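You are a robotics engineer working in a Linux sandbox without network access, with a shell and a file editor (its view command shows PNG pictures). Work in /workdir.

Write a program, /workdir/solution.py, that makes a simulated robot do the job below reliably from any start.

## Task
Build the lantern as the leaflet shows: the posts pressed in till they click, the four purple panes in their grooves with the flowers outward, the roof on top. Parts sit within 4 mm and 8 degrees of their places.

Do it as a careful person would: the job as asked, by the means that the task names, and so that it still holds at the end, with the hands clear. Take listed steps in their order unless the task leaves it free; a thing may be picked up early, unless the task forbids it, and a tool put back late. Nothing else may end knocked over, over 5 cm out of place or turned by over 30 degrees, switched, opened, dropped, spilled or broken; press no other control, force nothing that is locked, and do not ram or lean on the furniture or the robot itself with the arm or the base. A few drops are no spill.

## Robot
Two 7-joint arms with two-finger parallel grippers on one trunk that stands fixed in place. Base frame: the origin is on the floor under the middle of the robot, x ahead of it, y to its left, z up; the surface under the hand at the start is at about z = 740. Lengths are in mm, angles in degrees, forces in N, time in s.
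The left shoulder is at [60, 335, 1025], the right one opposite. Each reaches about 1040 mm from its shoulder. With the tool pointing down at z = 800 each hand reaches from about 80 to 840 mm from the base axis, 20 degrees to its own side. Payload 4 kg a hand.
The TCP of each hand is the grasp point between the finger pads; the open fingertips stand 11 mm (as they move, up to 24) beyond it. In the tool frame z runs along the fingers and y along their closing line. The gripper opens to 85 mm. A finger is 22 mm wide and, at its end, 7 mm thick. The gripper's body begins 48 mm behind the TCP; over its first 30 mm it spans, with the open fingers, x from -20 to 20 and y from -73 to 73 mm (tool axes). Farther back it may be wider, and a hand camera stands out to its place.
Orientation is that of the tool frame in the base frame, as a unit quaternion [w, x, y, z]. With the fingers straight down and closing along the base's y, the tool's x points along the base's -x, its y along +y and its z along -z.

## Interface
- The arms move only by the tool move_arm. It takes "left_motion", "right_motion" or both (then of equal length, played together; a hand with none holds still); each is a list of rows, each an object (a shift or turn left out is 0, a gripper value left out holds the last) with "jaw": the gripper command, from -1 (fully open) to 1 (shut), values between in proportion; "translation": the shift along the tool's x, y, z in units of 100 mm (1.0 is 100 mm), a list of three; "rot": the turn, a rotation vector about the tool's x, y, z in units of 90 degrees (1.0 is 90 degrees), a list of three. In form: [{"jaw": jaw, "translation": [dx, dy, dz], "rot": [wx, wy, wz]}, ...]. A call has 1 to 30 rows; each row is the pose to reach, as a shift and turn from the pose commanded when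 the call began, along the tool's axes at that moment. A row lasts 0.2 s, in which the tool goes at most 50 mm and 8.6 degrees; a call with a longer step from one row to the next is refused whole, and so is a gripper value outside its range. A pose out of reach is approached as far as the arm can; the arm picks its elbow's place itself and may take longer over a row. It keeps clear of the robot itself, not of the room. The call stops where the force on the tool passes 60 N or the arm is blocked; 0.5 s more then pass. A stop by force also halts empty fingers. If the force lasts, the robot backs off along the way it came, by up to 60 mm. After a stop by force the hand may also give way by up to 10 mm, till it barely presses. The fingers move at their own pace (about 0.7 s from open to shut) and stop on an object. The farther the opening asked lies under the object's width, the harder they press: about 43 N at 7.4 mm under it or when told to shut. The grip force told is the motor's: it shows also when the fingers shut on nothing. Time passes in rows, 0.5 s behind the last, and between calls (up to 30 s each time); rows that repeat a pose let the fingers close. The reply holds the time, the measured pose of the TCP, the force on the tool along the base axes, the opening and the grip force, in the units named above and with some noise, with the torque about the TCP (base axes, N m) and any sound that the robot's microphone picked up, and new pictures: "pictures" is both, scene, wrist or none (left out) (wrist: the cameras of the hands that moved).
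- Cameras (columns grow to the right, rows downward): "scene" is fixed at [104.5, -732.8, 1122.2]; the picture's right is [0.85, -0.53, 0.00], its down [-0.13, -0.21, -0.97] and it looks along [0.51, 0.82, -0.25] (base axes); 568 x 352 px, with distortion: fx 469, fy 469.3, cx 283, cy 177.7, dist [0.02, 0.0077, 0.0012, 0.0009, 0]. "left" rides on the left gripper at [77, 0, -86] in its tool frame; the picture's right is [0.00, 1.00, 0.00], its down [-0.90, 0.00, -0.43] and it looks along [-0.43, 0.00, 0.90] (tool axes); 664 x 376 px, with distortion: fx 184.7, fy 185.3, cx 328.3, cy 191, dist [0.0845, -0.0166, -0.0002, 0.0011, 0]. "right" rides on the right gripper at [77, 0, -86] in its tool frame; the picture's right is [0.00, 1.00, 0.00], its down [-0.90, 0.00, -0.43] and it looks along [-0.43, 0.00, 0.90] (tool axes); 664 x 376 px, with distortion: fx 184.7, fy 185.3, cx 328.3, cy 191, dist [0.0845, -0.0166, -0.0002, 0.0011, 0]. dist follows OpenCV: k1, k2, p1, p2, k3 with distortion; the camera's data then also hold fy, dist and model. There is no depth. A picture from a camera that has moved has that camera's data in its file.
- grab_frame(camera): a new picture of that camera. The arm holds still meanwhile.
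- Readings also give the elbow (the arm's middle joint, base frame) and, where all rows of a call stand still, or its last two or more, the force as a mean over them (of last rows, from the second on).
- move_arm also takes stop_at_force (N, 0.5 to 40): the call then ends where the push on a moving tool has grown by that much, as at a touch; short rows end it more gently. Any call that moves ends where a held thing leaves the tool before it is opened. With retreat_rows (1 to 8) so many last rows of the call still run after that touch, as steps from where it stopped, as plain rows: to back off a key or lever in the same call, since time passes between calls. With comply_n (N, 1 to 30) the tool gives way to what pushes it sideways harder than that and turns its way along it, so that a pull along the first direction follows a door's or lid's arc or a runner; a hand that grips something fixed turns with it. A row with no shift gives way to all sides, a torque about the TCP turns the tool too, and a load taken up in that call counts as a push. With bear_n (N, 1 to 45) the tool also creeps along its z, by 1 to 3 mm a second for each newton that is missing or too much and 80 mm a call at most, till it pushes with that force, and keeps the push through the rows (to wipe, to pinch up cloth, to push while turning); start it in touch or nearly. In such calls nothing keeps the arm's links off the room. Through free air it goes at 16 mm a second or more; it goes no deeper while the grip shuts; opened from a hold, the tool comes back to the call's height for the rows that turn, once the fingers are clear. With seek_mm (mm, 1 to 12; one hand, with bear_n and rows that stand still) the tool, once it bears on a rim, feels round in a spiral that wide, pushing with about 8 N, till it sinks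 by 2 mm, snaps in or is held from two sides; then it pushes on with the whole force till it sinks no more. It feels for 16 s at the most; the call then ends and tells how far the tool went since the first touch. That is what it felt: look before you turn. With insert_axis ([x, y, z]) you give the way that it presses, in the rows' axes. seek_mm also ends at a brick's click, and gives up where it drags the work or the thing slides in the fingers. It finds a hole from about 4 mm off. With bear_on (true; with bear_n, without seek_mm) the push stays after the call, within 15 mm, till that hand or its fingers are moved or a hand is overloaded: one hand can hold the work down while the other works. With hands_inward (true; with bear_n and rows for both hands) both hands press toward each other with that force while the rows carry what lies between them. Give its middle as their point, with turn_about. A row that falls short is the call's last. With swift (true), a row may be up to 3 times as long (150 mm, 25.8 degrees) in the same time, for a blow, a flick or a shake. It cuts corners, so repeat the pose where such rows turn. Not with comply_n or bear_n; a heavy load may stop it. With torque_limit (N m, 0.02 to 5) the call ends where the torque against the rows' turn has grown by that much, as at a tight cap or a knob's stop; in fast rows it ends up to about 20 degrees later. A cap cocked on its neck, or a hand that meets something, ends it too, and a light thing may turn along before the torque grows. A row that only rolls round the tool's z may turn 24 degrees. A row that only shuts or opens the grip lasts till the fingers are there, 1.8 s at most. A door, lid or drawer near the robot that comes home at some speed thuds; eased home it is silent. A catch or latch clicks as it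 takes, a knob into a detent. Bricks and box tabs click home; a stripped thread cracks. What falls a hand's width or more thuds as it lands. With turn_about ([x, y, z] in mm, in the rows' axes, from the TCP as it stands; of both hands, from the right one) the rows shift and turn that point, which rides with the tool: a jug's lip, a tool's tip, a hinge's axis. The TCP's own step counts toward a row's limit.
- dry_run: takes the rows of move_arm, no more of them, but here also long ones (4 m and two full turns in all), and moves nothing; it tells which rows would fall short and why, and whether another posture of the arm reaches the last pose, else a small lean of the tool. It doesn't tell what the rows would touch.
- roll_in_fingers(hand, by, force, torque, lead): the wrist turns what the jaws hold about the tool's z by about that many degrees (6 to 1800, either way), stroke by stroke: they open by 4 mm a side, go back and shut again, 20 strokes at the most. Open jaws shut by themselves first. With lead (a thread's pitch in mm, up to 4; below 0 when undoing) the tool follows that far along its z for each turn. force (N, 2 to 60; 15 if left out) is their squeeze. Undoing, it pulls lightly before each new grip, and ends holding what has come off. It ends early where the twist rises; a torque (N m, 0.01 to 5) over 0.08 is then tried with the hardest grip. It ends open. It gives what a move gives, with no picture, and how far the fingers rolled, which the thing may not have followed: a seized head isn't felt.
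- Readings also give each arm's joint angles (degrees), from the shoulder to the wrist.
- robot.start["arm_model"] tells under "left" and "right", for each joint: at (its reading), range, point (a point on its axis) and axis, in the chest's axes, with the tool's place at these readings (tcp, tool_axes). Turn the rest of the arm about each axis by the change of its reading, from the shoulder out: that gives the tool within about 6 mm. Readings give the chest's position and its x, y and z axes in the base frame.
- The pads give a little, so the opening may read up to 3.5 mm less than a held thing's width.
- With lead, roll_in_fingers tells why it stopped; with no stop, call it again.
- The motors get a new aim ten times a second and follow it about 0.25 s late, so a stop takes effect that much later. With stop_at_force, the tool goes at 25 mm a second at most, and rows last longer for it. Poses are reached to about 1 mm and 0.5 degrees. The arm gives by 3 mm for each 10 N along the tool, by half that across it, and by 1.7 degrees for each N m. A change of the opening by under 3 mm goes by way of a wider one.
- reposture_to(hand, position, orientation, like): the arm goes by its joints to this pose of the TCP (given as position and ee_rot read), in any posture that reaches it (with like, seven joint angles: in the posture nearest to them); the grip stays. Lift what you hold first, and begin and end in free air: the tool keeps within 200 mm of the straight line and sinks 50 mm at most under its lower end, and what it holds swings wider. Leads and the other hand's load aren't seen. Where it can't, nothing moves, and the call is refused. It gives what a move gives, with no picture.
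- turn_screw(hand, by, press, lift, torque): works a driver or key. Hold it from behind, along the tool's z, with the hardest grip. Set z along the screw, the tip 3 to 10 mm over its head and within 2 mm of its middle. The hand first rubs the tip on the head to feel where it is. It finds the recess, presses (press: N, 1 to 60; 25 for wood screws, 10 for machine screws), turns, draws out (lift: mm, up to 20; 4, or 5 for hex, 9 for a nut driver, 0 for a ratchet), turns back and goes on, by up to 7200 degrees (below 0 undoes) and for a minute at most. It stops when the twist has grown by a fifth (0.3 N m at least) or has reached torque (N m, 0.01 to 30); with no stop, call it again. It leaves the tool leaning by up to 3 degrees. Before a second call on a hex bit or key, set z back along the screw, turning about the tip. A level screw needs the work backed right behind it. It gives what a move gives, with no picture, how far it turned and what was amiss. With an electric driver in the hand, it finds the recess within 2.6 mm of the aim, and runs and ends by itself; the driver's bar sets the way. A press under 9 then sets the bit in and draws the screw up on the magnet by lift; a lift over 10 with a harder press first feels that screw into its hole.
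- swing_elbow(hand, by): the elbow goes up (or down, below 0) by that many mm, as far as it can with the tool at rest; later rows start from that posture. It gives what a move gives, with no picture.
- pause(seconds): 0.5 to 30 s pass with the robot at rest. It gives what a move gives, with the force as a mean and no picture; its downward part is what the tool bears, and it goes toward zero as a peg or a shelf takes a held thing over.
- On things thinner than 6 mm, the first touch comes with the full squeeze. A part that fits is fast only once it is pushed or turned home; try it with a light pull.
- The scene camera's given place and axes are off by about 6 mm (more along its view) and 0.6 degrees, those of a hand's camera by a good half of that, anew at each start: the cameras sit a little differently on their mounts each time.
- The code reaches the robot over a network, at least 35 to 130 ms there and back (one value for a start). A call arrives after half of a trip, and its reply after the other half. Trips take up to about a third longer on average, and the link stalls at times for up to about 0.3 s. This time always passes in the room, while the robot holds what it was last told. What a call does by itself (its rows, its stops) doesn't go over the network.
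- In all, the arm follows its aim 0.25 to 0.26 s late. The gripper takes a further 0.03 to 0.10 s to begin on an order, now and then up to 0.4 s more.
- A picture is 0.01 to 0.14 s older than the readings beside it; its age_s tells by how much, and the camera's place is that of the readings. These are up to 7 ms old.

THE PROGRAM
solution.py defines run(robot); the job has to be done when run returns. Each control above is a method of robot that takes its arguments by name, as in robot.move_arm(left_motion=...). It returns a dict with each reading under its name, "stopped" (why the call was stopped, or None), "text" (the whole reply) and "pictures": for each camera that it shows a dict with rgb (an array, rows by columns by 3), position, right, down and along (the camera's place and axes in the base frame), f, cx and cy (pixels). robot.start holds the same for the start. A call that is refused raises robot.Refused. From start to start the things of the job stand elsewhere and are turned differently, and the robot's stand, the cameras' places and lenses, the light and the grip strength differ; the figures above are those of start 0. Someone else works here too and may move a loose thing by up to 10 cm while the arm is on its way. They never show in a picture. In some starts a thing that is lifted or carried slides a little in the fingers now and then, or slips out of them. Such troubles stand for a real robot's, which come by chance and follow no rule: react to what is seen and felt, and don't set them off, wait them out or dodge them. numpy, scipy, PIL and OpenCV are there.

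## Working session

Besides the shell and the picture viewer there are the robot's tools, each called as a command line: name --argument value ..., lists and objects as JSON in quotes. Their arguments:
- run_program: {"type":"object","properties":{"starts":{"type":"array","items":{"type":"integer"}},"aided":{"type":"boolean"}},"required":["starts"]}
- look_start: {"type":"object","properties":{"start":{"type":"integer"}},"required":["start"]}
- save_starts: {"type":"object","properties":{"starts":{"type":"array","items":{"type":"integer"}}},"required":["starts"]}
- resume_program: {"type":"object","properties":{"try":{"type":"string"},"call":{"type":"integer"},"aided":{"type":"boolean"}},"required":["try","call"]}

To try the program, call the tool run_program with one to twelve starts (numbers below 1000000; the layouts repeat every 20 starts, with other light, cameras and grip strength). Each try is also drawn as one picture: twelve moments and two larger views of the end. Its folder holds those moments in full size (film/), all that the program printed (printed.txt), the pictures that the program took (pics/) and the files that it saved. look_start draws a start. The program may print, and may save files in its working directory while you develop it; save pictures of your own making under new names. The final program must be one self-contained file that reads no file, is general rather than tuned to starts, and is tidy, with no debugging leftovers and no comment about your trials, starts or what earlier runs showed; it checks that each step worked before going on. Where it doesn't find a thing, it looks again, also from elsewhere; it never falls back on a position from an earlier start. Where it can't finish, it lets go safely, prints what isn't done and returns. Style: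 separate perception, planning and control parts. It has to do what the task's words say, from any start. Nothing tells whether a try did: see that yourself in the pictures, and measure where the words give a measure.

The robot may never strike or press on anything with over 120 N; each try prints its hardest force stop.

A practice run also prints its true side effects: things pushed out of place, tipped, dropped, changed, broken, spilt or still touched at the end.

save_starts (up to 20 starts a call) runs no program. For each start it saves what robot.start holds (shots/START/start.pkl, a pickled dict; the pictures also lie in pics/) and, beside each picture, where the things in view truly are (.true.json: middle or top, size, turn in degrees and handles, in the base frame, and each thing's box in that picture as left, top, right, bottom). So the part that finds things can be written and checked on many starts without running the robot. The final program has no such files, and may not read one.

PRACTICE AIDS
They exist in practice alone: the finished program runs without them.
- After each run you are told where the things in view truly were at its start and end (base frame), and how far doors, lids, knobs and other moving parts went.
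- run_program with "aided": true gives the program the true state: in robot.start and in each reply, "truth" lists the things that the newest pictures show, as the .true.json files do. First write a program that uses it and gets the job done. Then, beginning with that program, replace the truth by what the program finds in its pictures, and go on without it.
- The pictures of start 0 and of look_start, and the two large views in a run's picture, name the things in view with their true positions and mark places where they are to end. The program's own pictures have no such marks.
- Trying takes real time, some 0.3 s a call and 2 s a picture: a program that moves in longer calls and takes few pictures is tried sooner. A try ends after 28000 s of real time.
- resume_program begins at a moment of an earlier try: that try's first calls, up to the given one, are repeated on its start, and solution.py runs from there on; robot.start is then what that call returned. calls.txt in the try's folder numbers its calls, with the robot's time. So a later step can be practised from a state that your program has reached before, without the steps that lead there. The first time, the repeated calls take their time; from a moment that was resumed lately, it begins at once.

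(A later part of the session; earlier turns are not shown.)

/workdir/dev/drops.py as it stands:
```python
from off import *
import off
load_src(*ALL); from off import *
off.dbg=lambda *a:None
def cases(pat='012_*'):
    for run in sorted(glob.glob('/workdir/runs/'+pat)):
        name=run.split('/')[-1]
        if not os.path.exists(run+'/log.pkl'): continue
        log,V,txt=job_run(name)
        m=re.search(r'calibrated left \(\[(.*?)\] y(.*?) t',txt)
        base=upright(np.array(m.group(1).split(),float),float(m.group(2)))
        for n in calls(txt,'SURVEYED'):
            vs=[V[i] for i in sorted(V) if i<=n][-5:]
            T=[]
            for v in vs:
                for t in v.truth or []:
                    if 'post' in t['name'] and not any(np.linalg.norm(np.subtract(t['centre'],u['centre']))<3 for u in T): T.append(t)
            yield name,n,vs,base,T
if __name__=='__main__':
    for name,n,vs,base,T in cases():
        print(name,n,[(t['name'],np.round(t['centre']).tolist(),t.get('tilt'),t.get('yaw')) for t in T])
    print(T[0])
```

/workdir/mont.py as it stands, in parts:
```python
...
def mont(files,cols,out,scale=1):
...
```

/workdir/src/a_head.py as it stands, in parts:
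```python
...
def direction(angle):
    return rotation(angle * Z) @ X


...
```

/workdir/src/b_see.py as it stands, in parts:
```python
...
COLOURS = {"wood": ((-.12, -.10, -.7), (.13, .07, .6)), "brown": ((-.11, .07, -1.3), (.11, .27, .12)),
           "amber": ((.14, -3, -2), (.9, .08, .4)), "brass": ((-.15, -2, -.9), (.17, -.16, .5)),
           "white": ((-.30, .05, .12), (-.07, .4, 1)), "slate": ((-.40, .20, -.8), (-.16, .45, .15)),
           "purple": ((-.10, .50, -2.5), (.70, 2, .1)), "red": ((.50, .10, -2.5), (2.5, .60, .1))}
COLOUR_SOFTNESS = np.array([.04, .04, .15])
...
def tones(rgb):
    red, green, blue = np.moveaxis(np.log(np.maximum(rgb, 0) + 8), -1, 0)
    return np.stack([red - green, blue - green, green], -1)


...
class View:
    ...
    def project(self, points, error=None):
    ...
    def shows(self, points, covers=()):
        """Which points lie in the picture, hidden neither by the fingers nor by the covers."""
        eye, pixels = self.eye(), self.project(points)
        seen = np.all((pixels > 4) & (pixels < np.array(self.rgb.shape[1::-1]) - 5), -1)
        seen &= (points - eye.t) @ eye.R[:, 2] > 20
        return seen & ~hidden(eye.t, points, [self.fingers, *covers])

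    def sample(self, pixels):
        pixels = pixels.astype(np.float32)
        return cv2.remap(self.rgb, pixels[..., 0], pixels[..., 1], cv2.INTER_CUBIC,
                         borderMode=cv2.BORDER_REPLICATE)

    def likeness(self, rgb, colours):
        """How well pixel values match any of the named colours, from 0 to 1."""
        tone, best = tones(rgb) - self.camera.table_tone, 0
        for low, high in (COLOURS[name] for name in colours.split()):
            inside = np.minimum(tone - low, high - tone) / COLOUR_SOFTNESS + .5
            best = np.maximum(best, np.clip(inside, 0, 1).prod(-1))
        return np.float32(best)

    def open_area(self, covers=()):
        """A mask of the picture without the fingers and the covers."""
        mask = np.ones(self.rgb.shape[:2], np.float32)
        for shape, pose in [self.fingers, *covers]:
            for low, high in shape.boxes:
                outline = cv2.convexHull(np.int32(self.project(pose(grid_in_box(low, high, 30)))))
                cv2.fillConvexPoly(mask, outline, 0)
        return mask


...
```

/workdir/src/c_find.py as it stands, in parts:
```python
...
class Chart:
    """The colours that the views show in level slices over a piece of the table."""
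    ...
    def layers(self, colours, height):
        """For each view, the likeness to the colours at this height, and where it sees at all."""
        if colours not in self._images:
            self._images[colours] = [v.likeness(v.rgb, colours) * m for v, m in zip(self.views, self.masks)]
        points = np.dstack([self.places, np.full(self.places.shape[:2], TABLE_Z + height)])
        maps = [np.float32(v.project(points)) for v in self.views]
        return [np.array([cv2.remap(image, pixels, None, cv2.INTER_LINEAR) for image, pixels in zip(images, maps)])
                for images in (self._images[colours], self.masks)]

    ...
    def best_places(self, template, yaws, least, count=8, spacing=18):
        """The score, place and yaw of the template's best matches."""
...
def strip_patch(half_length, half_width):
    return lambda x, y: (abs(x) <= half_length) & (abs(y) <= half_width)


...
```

View /workdir/v/a.png

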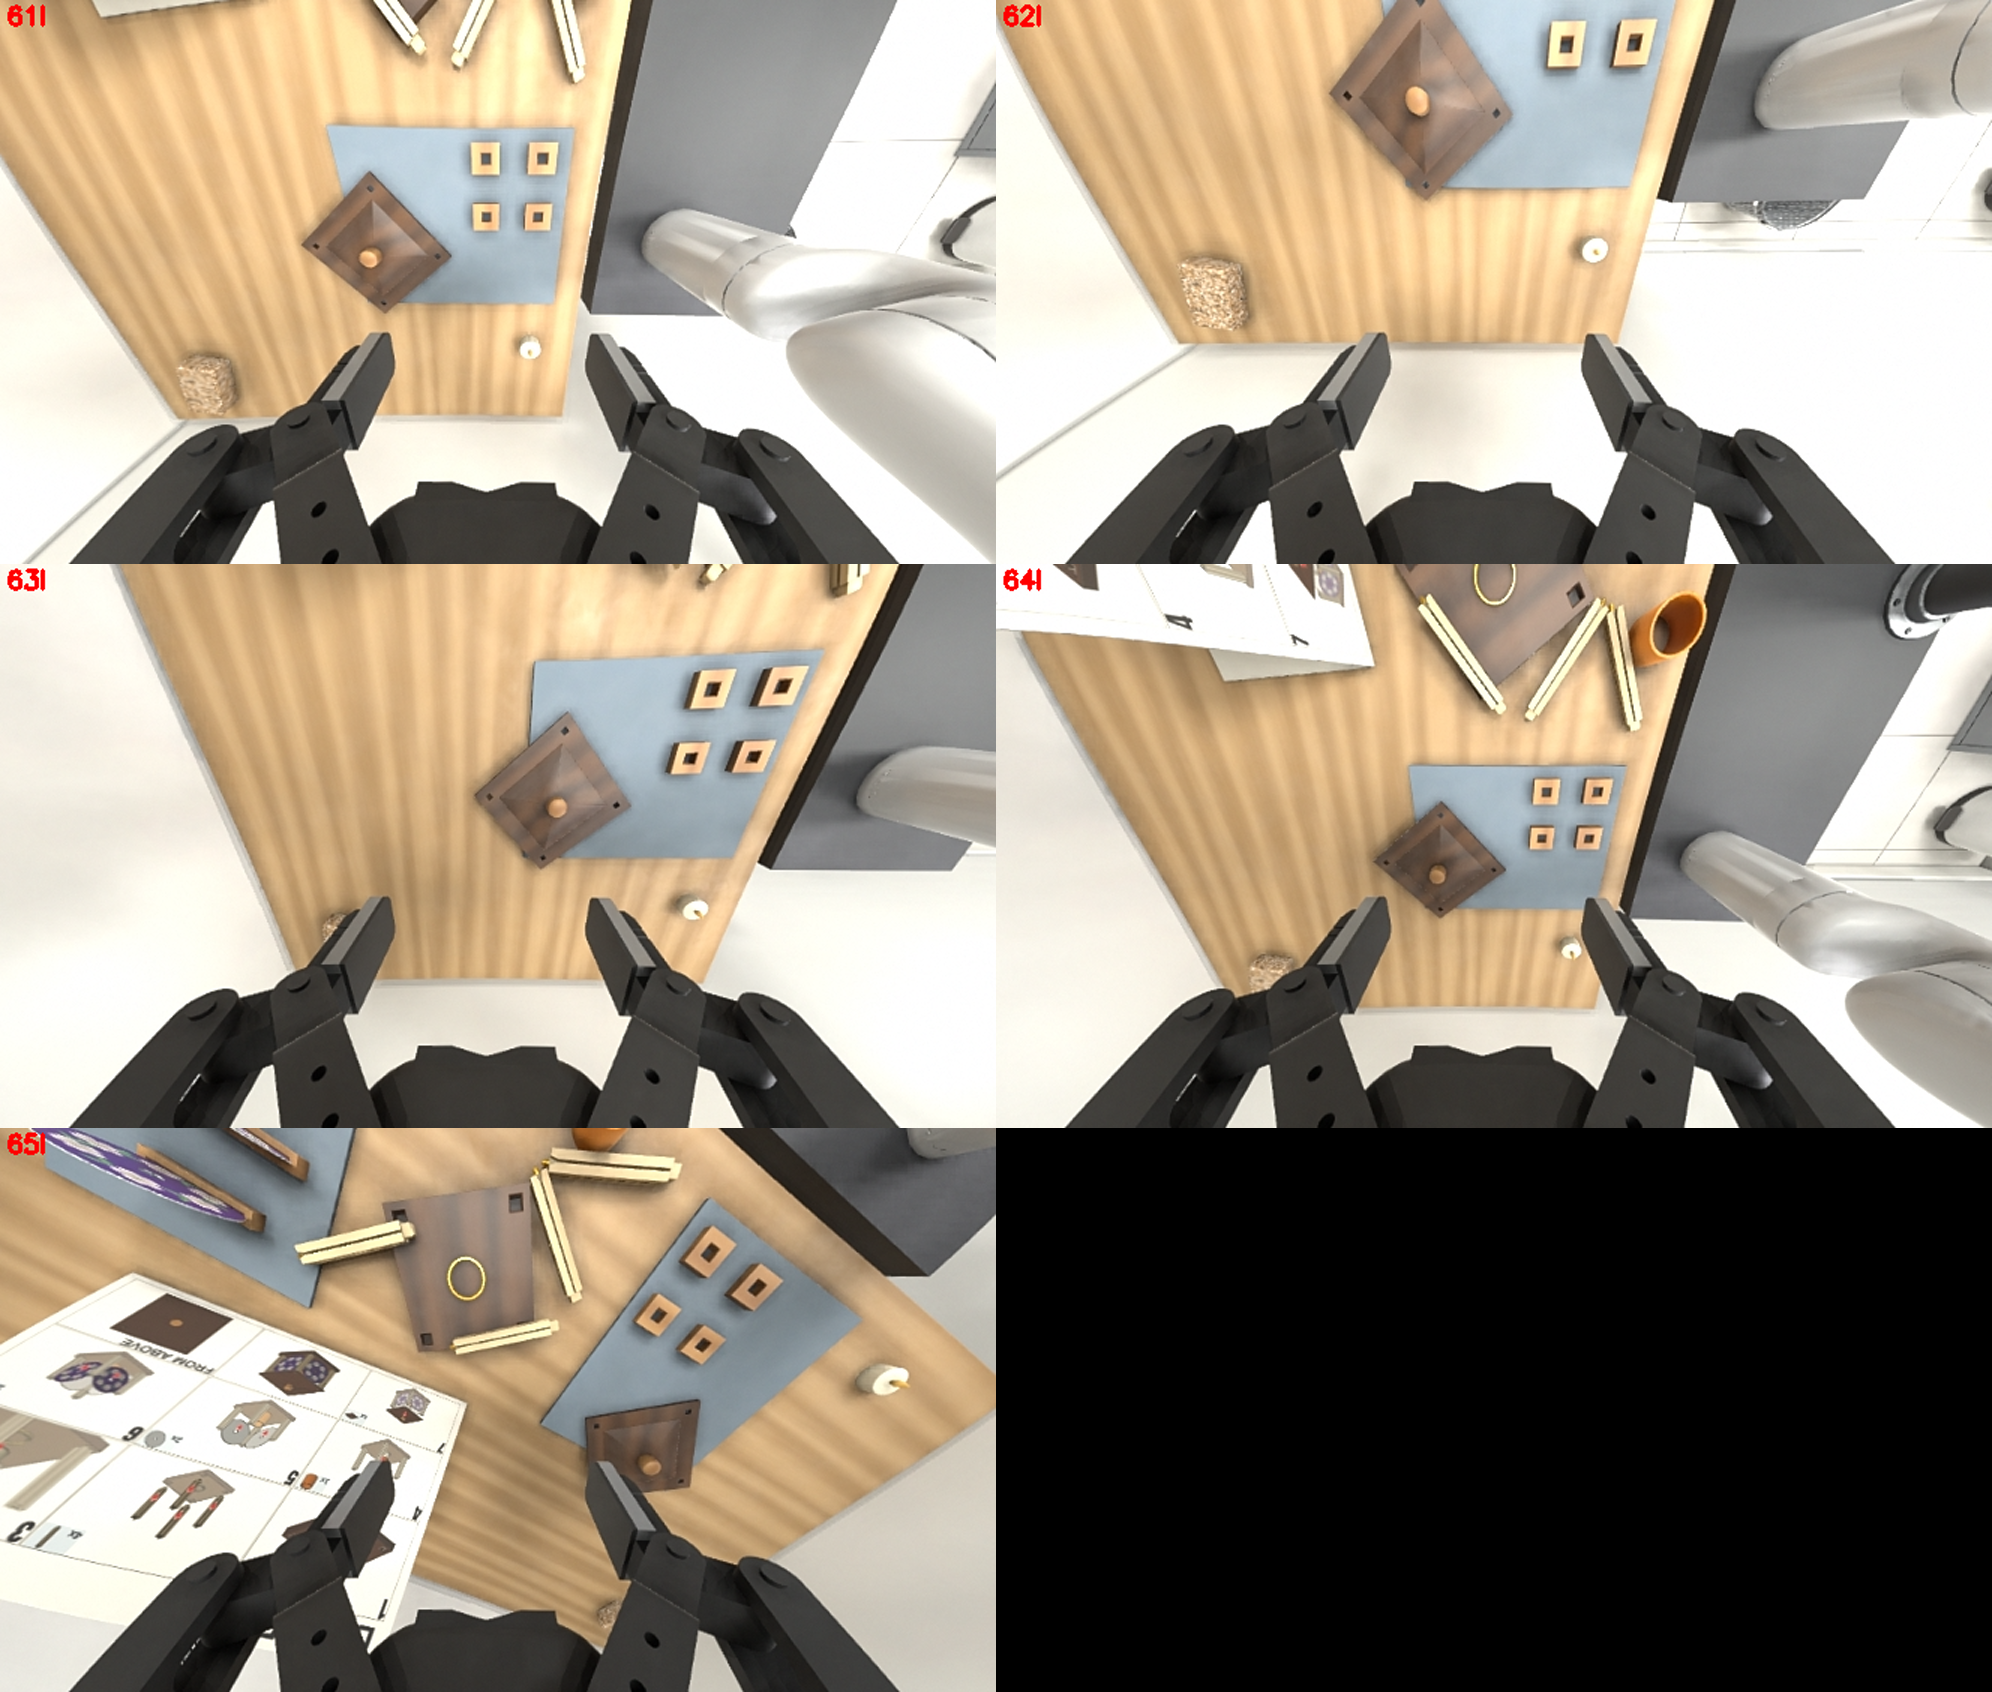

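```bash
cd /workdir/dev; cat > t14.py <<'E'
from drops import *
def groove_image(view):
    filled=cv2.morphologyEx(view.rgb,cv2.MORPH_CLOSE,np.ones((5,5)))
    depth=1-(view.rgb[...,1]+8)/(filled[...,1]+8)
    return depth*view.likeness(filled,'wood')*view.open_area()
ims=[]
for k,(name,n,vs,base,T) in enumerate(cases()):
    if (name,n) in (('012_start12',65),('012_start9',65),('012_start6',64),('012_start1',66),('012_start14',66),('012_start3',65)):
        v=vs[-1];g=groove_image(v)
        im=v.rgb[...,::-1].astype(np.uint8).copy()
        gi=cv2.cvtColor(np.uint8(np.clip(g*600,0,255)),cv2.COLOR_GRAY2BGR)
        L=cv2.HoughLinesP(np.uint8(g>.12),1,np.pi/180,25,minLineLength=25,maxLineGap=3)
        for l in ([] if L is None else L[:,0]): cv2.line(im,tuple(l[:2]),tuple(l[2:]),(0,0,255),1)
        ims+=[im,gi]
mont(ims,4,'/workdir/v/a.png',.75)
E
timeout 200 python3 t14.py
```

```text
(no output)
```

View /workdir/v/a.png

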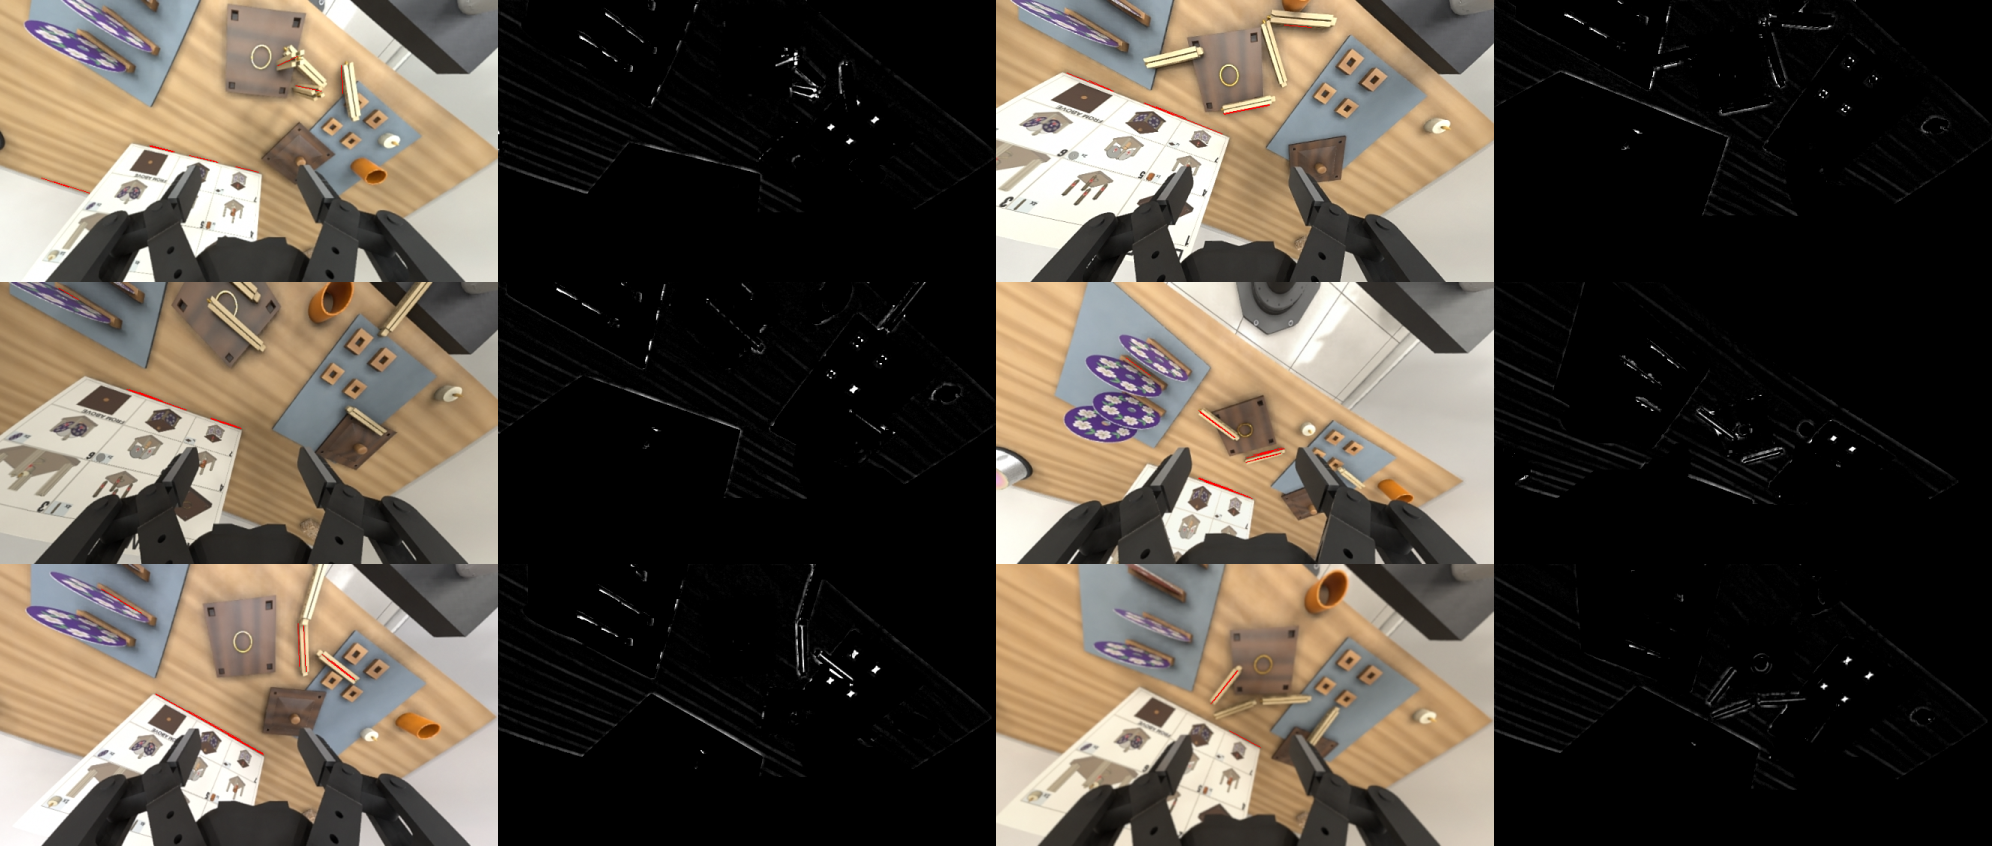

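```bash
cd /workdir/dev; cat > t14.py <<'E'
from drops import *
for k,(name,n,vs,base,T) in enumerate(cases()):
    out=[]
    for t in T:
        if t['name']=='grooved post' and t['tilt']==90 and t['centre'][2]>700:
            c=np.array(t['centre']);d=direction(t['yaw']);p=np.array([c+9*Z+a*d+b*np.cross(Z,d) for a in range(-40,41,5) for b in (-5,5)])
            for v in vs:
                s=v.shows(p)
                if s.all():
                    rgb=v.sample(v.project(p)[None])[0];out.append(np.median(tones(rgb),0)-v.camera.table_tone)
    if out and n>60: print(name,n,np.round(np.min(out,0),2),np.round(np.median(out,0),2),np.round(np.max(out,0),2))
E
timeout 200 python3 t14.py
```

```text
012_start12 65 [-0.06  0.02 -0.31] [-0.03  0.06 -0.29] [-0.01  0.12 -0.01]
012_start14 66 [-0.15  0.17 -0.34] [-0.09  0.19 -0.16] [-0.09  0.2  -0.01]
012_start3 65 [-0.01 -0.02 -0.31] [ 0.    0.   -0.18] [ 0.01  0.03 -0.11]
012_start6 64 [-0.12  0.02  0.04] [-0.08  0.04  0.3 ] [-0.01  0.08  0.41]
012_start7 64 [-0.25  0.04 -0.31] [-0.23  0.29 -0.07] [-0.01  0.32  0.09]
012_start8 68 [-0.19 -0.03 -0.59] [-0.    0.03 -0.32] [ 0.04  0.28 -0.12]
012_start9 65 [-0.01 -0.01 -0.22] [-0.   -0.   -0.14] [ 0.    0.01 -0.07]
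```

```bash
cd /workdir/dev; cat > t14.py <<'E'
from drops import *
for k,(name,n,vs,base,T) in enumerate(cases()):
    if n<60: continue
    for t in T:
        if t['name']=='grooved post' and abs(t['tilt']-90)<3 and t['centre'][2]>700:
          best=None
          for a0 in range(0,180,3):
            out=[]
            c=np.array(t['centre']);d=direction(a0);p=np.array([c+9*Z+a*d+b*np.cross(Z,d) for a in range(-50,51,5) for b in (-5,5)])
            for v in vs:
                s=v.shows(p)
                if s.all():
                    rgb=v.sample(v.project(p)[None])[0];out.append(np.mean(tones(rgb),0)-v.camera.table_tone)
            if out and (best is None or np.mean(out,0)[2]>np.mean(best[1],0)[2]): best=(a0,out)
          if best: print(name,t['yaw'],best[0],np.round(np.min(best[1],0),2),np.round(np.max(best[1],0),2))
E
timeout 200 python3 t14.py
```

```text
012_start12 -139.0 129 [-0.18  0.08  0.25] [-0.14  0.17  0.29]
012_start12 25.0 117 [-0.15  0.07  0.14] [-0.1   0.11  0.23]
012_start12 146.0 54 [-0.18  0.07  0.26] [-0.15  0.17  0.29]
012_start14 -179.0 3 [-0.19  0.1   0.48] [-0.14  0.13  0.54]
012_start14 -5.0 87 [-0.15  0.08  0.2 ] [-0.09  0.13  0.51]
012_start3 -4.0 78 [-0.08  0.04  0.25] [-0.08  0.04  0.25]
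012_start3 49.0 141 [-0.08  0.02  0.08] [-0.06  0.04  0.29]
012_start6 -98.0 87 [-0.12  0.03  0.31] [-0.08  0.08  0.42]
012_start6 136.0 42 [-0.08  0.04  0.3 ] [-0.07  0.06  0.36]
012_start7 -85.0 6 [-0.11  0.06  0.1 ] [-0.08  0.08  0.46]
012_start7 -1.0 90 [-0.15  0.06  0.35] [-0.09  0.1   0.43]
012_start8 165.0 75 [-0.16  0.05  0.04] [-0.07  0.11  0.27]
012_start8 -141.0 129 [-0.09  0.04  0.12] [-0.08  0.04  0.16]
012_start8 -90.0 0 [-0.13  0.04  0.09] [-0.07  0.06  0.28]
012_start9 -101.0 141 [-0.06  0.01 -0.02] [-0.05  0.02  0.19]
```

```bash
cd /workdir/dev; cat > t14.py <<'E'
from drops import *
off.COLOURS['pine']=((-.26,-.04,-.3),(.0,.24,.8))
def groove_image(view):
    filled=cv2.morphologyEx(view.rgb,cv2.MORPH_CLOSE,np.ones((5,5)))
    depth=1-(view.rgb[...,1]+8)/(filled[...,1]+8)
    return depth*view.likeness(filled,'pine')*view.open_area()
ims=[]
for k,(name,n,vs,base,T) in enumerate(cases()):
    if (name,n) in (('012_start12',65),('012_start9',65),('012_start6',64),('012_start1',66),('012_start14',66),('012_start3',65)):
        v=vs[-1];g=groove_image(v)
        im=v.rgb[...,::-1].astype(np.uint8).copy()
        gi=cv2.cvtColor(np.uint8(np.clip(g*600,0,255)),cv2.COLOR_GRAY2BGR)
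        L=cv2.HoughLinesP(np.uint8(g>.12),1,np.pi/180,25,minLineLength=25,maxLineGap=3)
        for l in ([] if L is None else L[:,0]): cv2.line(im,tuple(l[:2]),tuple(l[2:]),(0,0,255),1)
        ims+=[im,gi]
mont(ims,4,'/workdir/v/a.png',.75)
E
timeout 200 python3 t14.py
```

```text
(no output)
```

View /workdir/v/a.png

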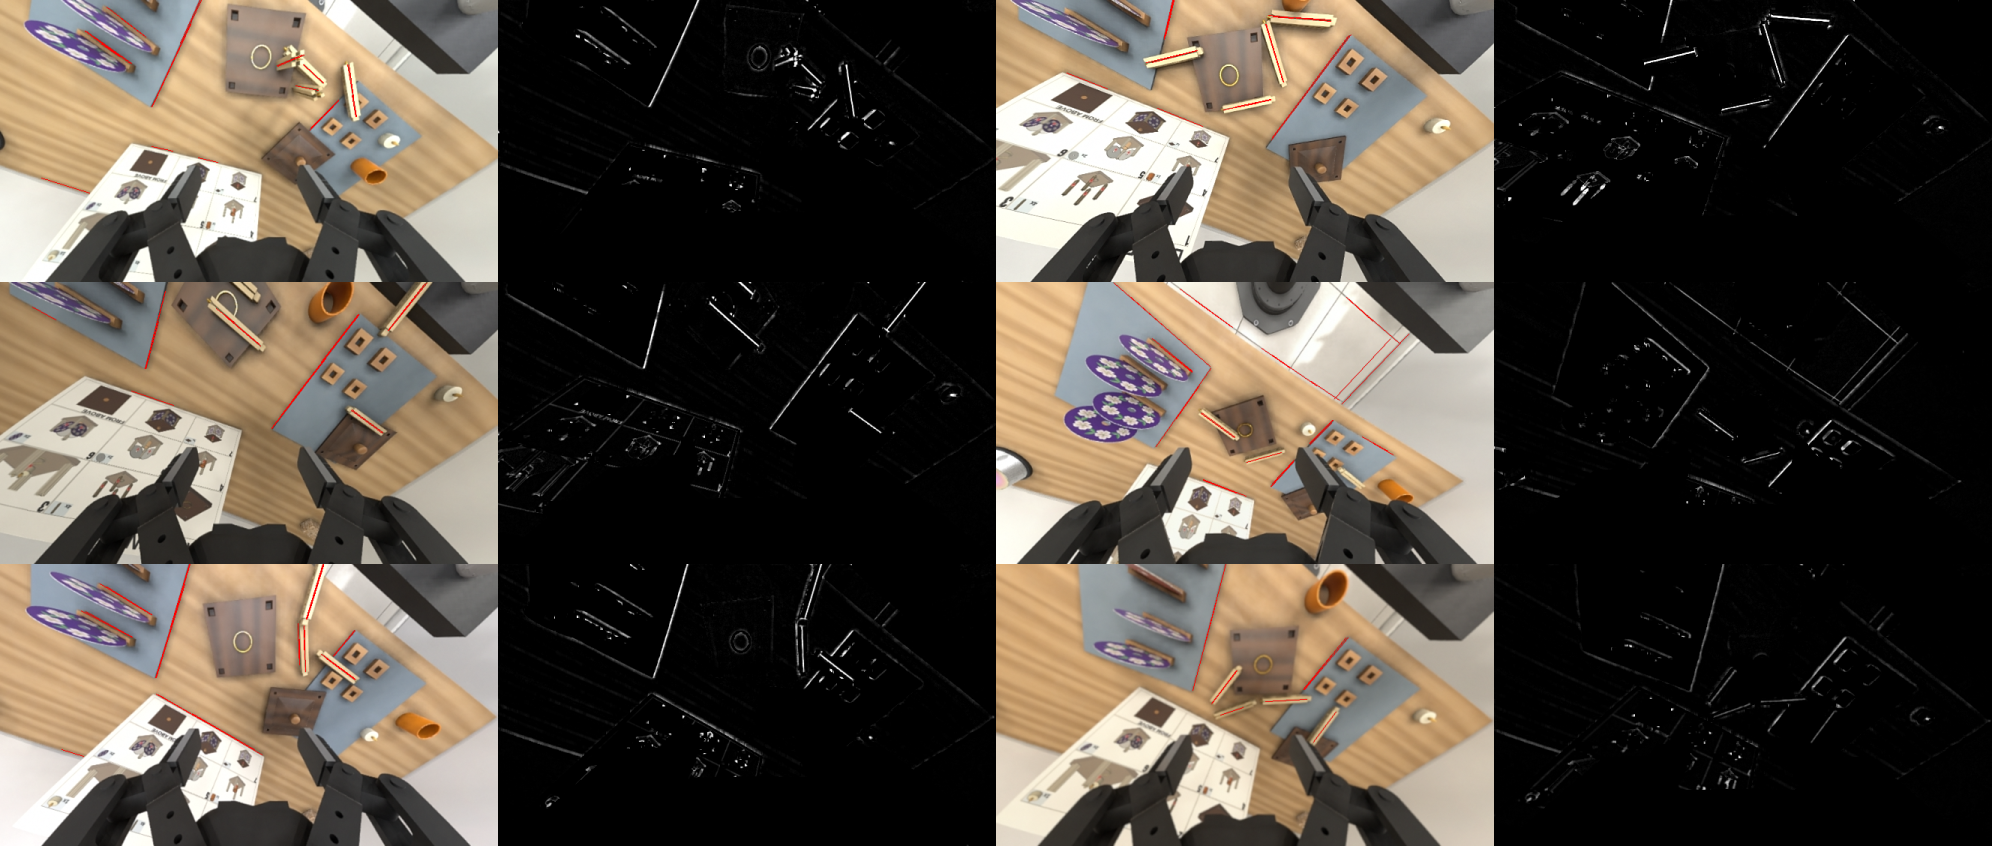

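```bash
cd /workdir; cp -r src src_v1; python3 - <<'E'
import re
def sub(f,a,b,n=1):
    s=open(f).read();assert s.count(a)>=1,(f,a);open(f,'w').write(s.replace(a,b) if n==0 else s.replace(a,b,n))
sub('src/b_see.py','''"purple": ((-.10, .50, -2.5), (.70, 2, .1)), "red": ((.50, .10, -2.5), (2.5, .60, .1))}''',
'''"purple": ((-.10, .50, -2.5), (.70, 2, .1)), "red": ((.50, .10, -2.5), (2.5, .60, .1)),
           "pine": ((-.26, -.02, -.15), (-.02, .24, .8))}''')
sub('src/b_see.py','''    def open_area(self, covers=()):''','''    def grooves(self):
        """How well each pixel matches a thin dark line on a post, from 0 to 1."""
        filled = cv2.morphologyEx(self.rgb, cv2.MORPH_CLOSE, np.ones((5, 5)))
        depth = 1 - (self.rgb[..., 1] + 8) / (filled[..., 1] + 8)
        return np.clip(5 * depth, 0, 1) * self.likeness(filled, "pine wood")

    def open_area(self, covers=()):''')
sub('src/c_find.py','''            self._images[colours] = [v.likeness(v.rgb, colours) * m for v, m in zip(self.views, self.masks)]''',
'''            self._images[colours] = [(v.grooves() if colours == "groove" else v.likeness(v.rgb, colours)) * mask
                                     for v, mask in zip(self.views, self.masks)]''')
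E
cd dev; cat > t15.py <<'E'
from drops import *
def flanks(x,y): return (abs(x)<=50)&(abs(y)>=14)&(abs(y)<=22)
def ends(x,y): return (abs(x)>=72)&(abs(x)<=100)&(abs(y)<=2)
def template(h): return [(1,'groove',h,strip_patch(54,1.8)),(-.7,'groove',h,ends),(.4,'pine',h,strip_patch(56,7)),(-.4,'pine',h,flanks),(-1,'slate white purple',h,strip_patch(56,7))]
for k,(name,n,vs,base,T) in enumerate(cases()):
    if n<55 and name!='012_start4': continue
    L=[t for t in T if t['name']=='grooved post' and abs(t['tilt']-90)<25 and t['centre'][2]>700]
    t0=time.time();area=((130,-250),(780,620))
    print(name,n,[(t['centre'],t['tilt']) for t in L])
    for v in vs:
        out=[]
        for s,p,y in Chart([v],area).best_places(template(24),range(0,180,4),.25,5,spacing=40):
            d=[np.linalg.norm(p-t['centre'][:2]) for t in L]+[999]
            out.append('%.2f:%s'%(s,'#%d/%.0f'%(np.argmin(d),min(d)) if min(d)<30 else 'X'))
        print('    ',out)
    print('  t',time.time()-t0)
E
timeout 500 python3 t15.py
```

```text
012_start0 56 [([531.0, 167.0, 749.0], 90), ([463.0, 199.0, 749.0], 90), ([695.0, 187.0, 764.0], 90)]
     ['0.71:X', '0.43:X', '0.39:X', '0.35:#2/5', '0.29:X']
     []
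     ['0.40:#0/18', '0.32:#2/12']
     ['0.65:X', '0.53:#2/5', '0.44:#0/11', '0.42:X', '0.42:#1/2']
     ['0.62:#0/6', '0.61:X', '0.53:X', '0.51:X', '0.49:X']
  t 6.388551712036133
012_start1 66 [([322.0, 248.0, 764.0], 103), ([333.0, 121.0, 761.0], 79)]
     ['0.44:X', '0.37:X', '0.34:X', '0.32:X']
     []
     ['0.44:#0/6', '0.44:X', '0.26:X', '0.25:X']
     ['0.46:X', '0.31:X', '0.30:X', '0.29:X', '0.28:X']
     ['0.50:X', '0.47:X', '0.41:X', '0.39:X', '0.38:X']
  t 5.1149561405181885
012_start12 65 [([460.0, 57.0, 767.0], 90), ([263.0, 70.0, 749.0], 90), ([460.0, -138.0, 763.0], 96), ([340.0, 60.0, 749.0], 90)]
     ['0.30:X', '0.25:X']
     ['0.34:X', '0.34:X', '0.34:X', '0.27:X', '0.27:X']
     ['0.37:X', '0.27:X']
     ['0.61:#0/14', '0.46:X', '0.38:#1/16', '0.27:X', '0.26:X']
     ['0.53:#1/7', '0.43:X', '0.39:#2/8', '0.39:X', '0.38:#3/1']
  t 5.472946882247925
012_start14 66 [([315.0, -88.0, 767.0], 90), ([169.0, 245.0, 752.0], 92), ([393.0, 379.0, 764.0], 90), ([376.0, -33.0, 770.0], 86)]
     ['0.32:X', '0.31:#2/4']
     []
     ['0.57:X', '0.49:X', '0.30:X', '0.26:X', '0.26:#2/5']
     ['0.30:#2/7', '0.30:X', '0.29:X', '0.29:X', '0.28:X']
     ['0.48:X', '0.47:#2/13', '0.47:#3/5', '0.44:X', '0.38:#1/7']
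  t 6.867818832397461
012_start3 65 [([600.0, 42.0, 767.0], 90), ([557.0, 518.0, 764.0], 96), ([639.0, 224.0, 749.0], 90)]
     ['1.00:#2/9', '0.62:X', '0.54:X', '0.53:X', '0.34:X']
     ['0.73:#1/13', '0.59:X', '0.36:X', '0.31:X', '0.30:X']
     ['0.99:#2/9', '0.92:#1/3', '0.68:X', '0.55:X', '0.53:X']
     ['1.00:#2/5', '0.78:#0/11', '0.63:X', '0.58:#1/16', '0.56:X']
     ['0.94:#0/6', '0.90:#2/6', '0.59:X', '0.57:X', '0.54:X']
  t 5.17163872718811
012_start4 25 []
     ['0.87:X', '0.76:X', '0.58:X', '0.52:X', '0.51:X']
     []
     ['0.41:X', '0.33:X', '0.31:X', '0.28:X']
     ['0.50:X', '0.42:X', '0.32:X', '0.27:X', '0.25:X']
     ['0.82:X', '0.61:X', '0.47:X', '0.45:X', '0.38:X']
  t 5.551702976226807
012_start4 40 [([619.0, 73.0, 749.0], 90)]
     ['0.91:X', '0.80:X', '0.55:#0/26', '0.52:X', '0.48:X']
     ['0.29:X', '0.27:X']
     ['0.36:X', '0.35:X']
     ['0.79:#0/6', '0.52:X', '0.46:X', '0.45:X', '0.35:X']
     ['0.73:#0/9', '0.63:X', '0.52:X', '0.49:X', '0.46:X']
  t 6.184776782989502
012_start4 54 [([619.0, 73.0, 749.0], 90)]
     ['0.76:X', '0.70:X', '0.65:#0/18', '0.49:X', '0.46:X']
     []
     ['0.87:X', '0.37:X', '0.29:X']
     ['0.89:X', '0.78:#0/6', '0.57:X', '0.46:X', '0.44:X']
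     ['0.77:#0/9', '0.73:X', '0.66:X', '0.50:X', '0.49:X']
  t 5.4604880809783936
012_start6 64 [([356.0, 251.0, 757.0], 90), ([285.0, -96.0, 749.0], 90), ([265.0, 87.0, 756.0], 103), ([362.0, 147.0, 749.0], 90)]
     ['0.54:#3/3', '0.50:#0/6', '0.32:X', '0.31:X', '0.29:X']
     ['0.35:X', '0.27:X']
     ['0.39:#0/9', '0.29:#3/26', '0.28:X', '0.28:X']
     ['0.65:#3/3', '0.61:#0/6', '0.42:X', '0.37:X', '0.37:X']
     ['0.85:#0/9', '0.81:#3/5', '0.49:X', '0.44:X', '0.44:X']
  t 5.634378433227539
012_start7 64 [([354.0, 403.0, 757.0], 90), ([351.0, 117.0, 749.0], 90)]
     ['0.87:#0/2', '0.45:X', '0.37:X', '0.35:X', '0.34:X']
     ['0.49:#0/4']
     ['0.68:X', '0.57:#0/8', '0.38:X', '0.31:X', '0.30:X']
     ['0.76:#0/8', '0.51:X', '0.46:X', '0.38:X', '0.36:X']
     ['0.86:#0/8', '0.74:X', '0.50:X', '0.49:X', '0.42:#1/10']
  t 5.326545476913452
012_start8 55 [([518.0, 172.0, 749.0], 90), ([620.0, 46.0, 769.0], 90)]
     ['0.57:X', '0.32:X']
     ['0.44:X', '0.31:X', '0.25:X', '0.25:X']
     []
     ['0.68:X', '0.66:#1/7', '0.65:X', '0.46:X', '0.38:X']
     ['0.99:#0/12', '0.69:X', '0.67:#1/11', '0.67:X', '0.62:X']
  t 7.362388610839844
012_start8 68 [([518.0, 172.0, 749.0], 90), ([620.0, 46.0, 769.0], 90), ([458.0, 281.0, 770.0], 90)]
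     ['0.88:#2/11', '0.76:X', '0.59:X', '0.53:X', '0.51:X']
     ['0.53:X', '0.53:#2/13', '0.26:X']
     ['0.48:#2/2', '0.29:X', '0.26:X']
     ['0.95:#2/10', '0.73:X', '0.70:#1/6', '0.57:X', '0.51:X']
     ['0.95:#0/12', '0.94:#2/14', '0.72:X', '0.70:X', '0.66:X']
  t 6.259775400161743
012_start9 65 [([481.0, 197.0, 754.0], 94), ([533.0, 27.0, 761.0], 100), ([496.0, 345.0, 765.0], 82), ([587.0, 84.0, 749.0], 90)]
     ['0.72:#0/3', '0.65:#3/28', '0.55:X', '0.48:X', '0.34:#3/15']
     ['0.35:#2/12']
     ['0.51:#0/3', '0.29:X', '0.28:X', '0.28:X', '0.27:#2/4']
     ['0.89:#1/9', '0.80:#3/4', '0.70:#0/3', '0.66:#2/10', '0.60:X']
     ['0.83:#1/1', '0.80:#0/9', '0.62:#3/18', '0.53:X', '0.50:X']
  t 5.562246799468994
```

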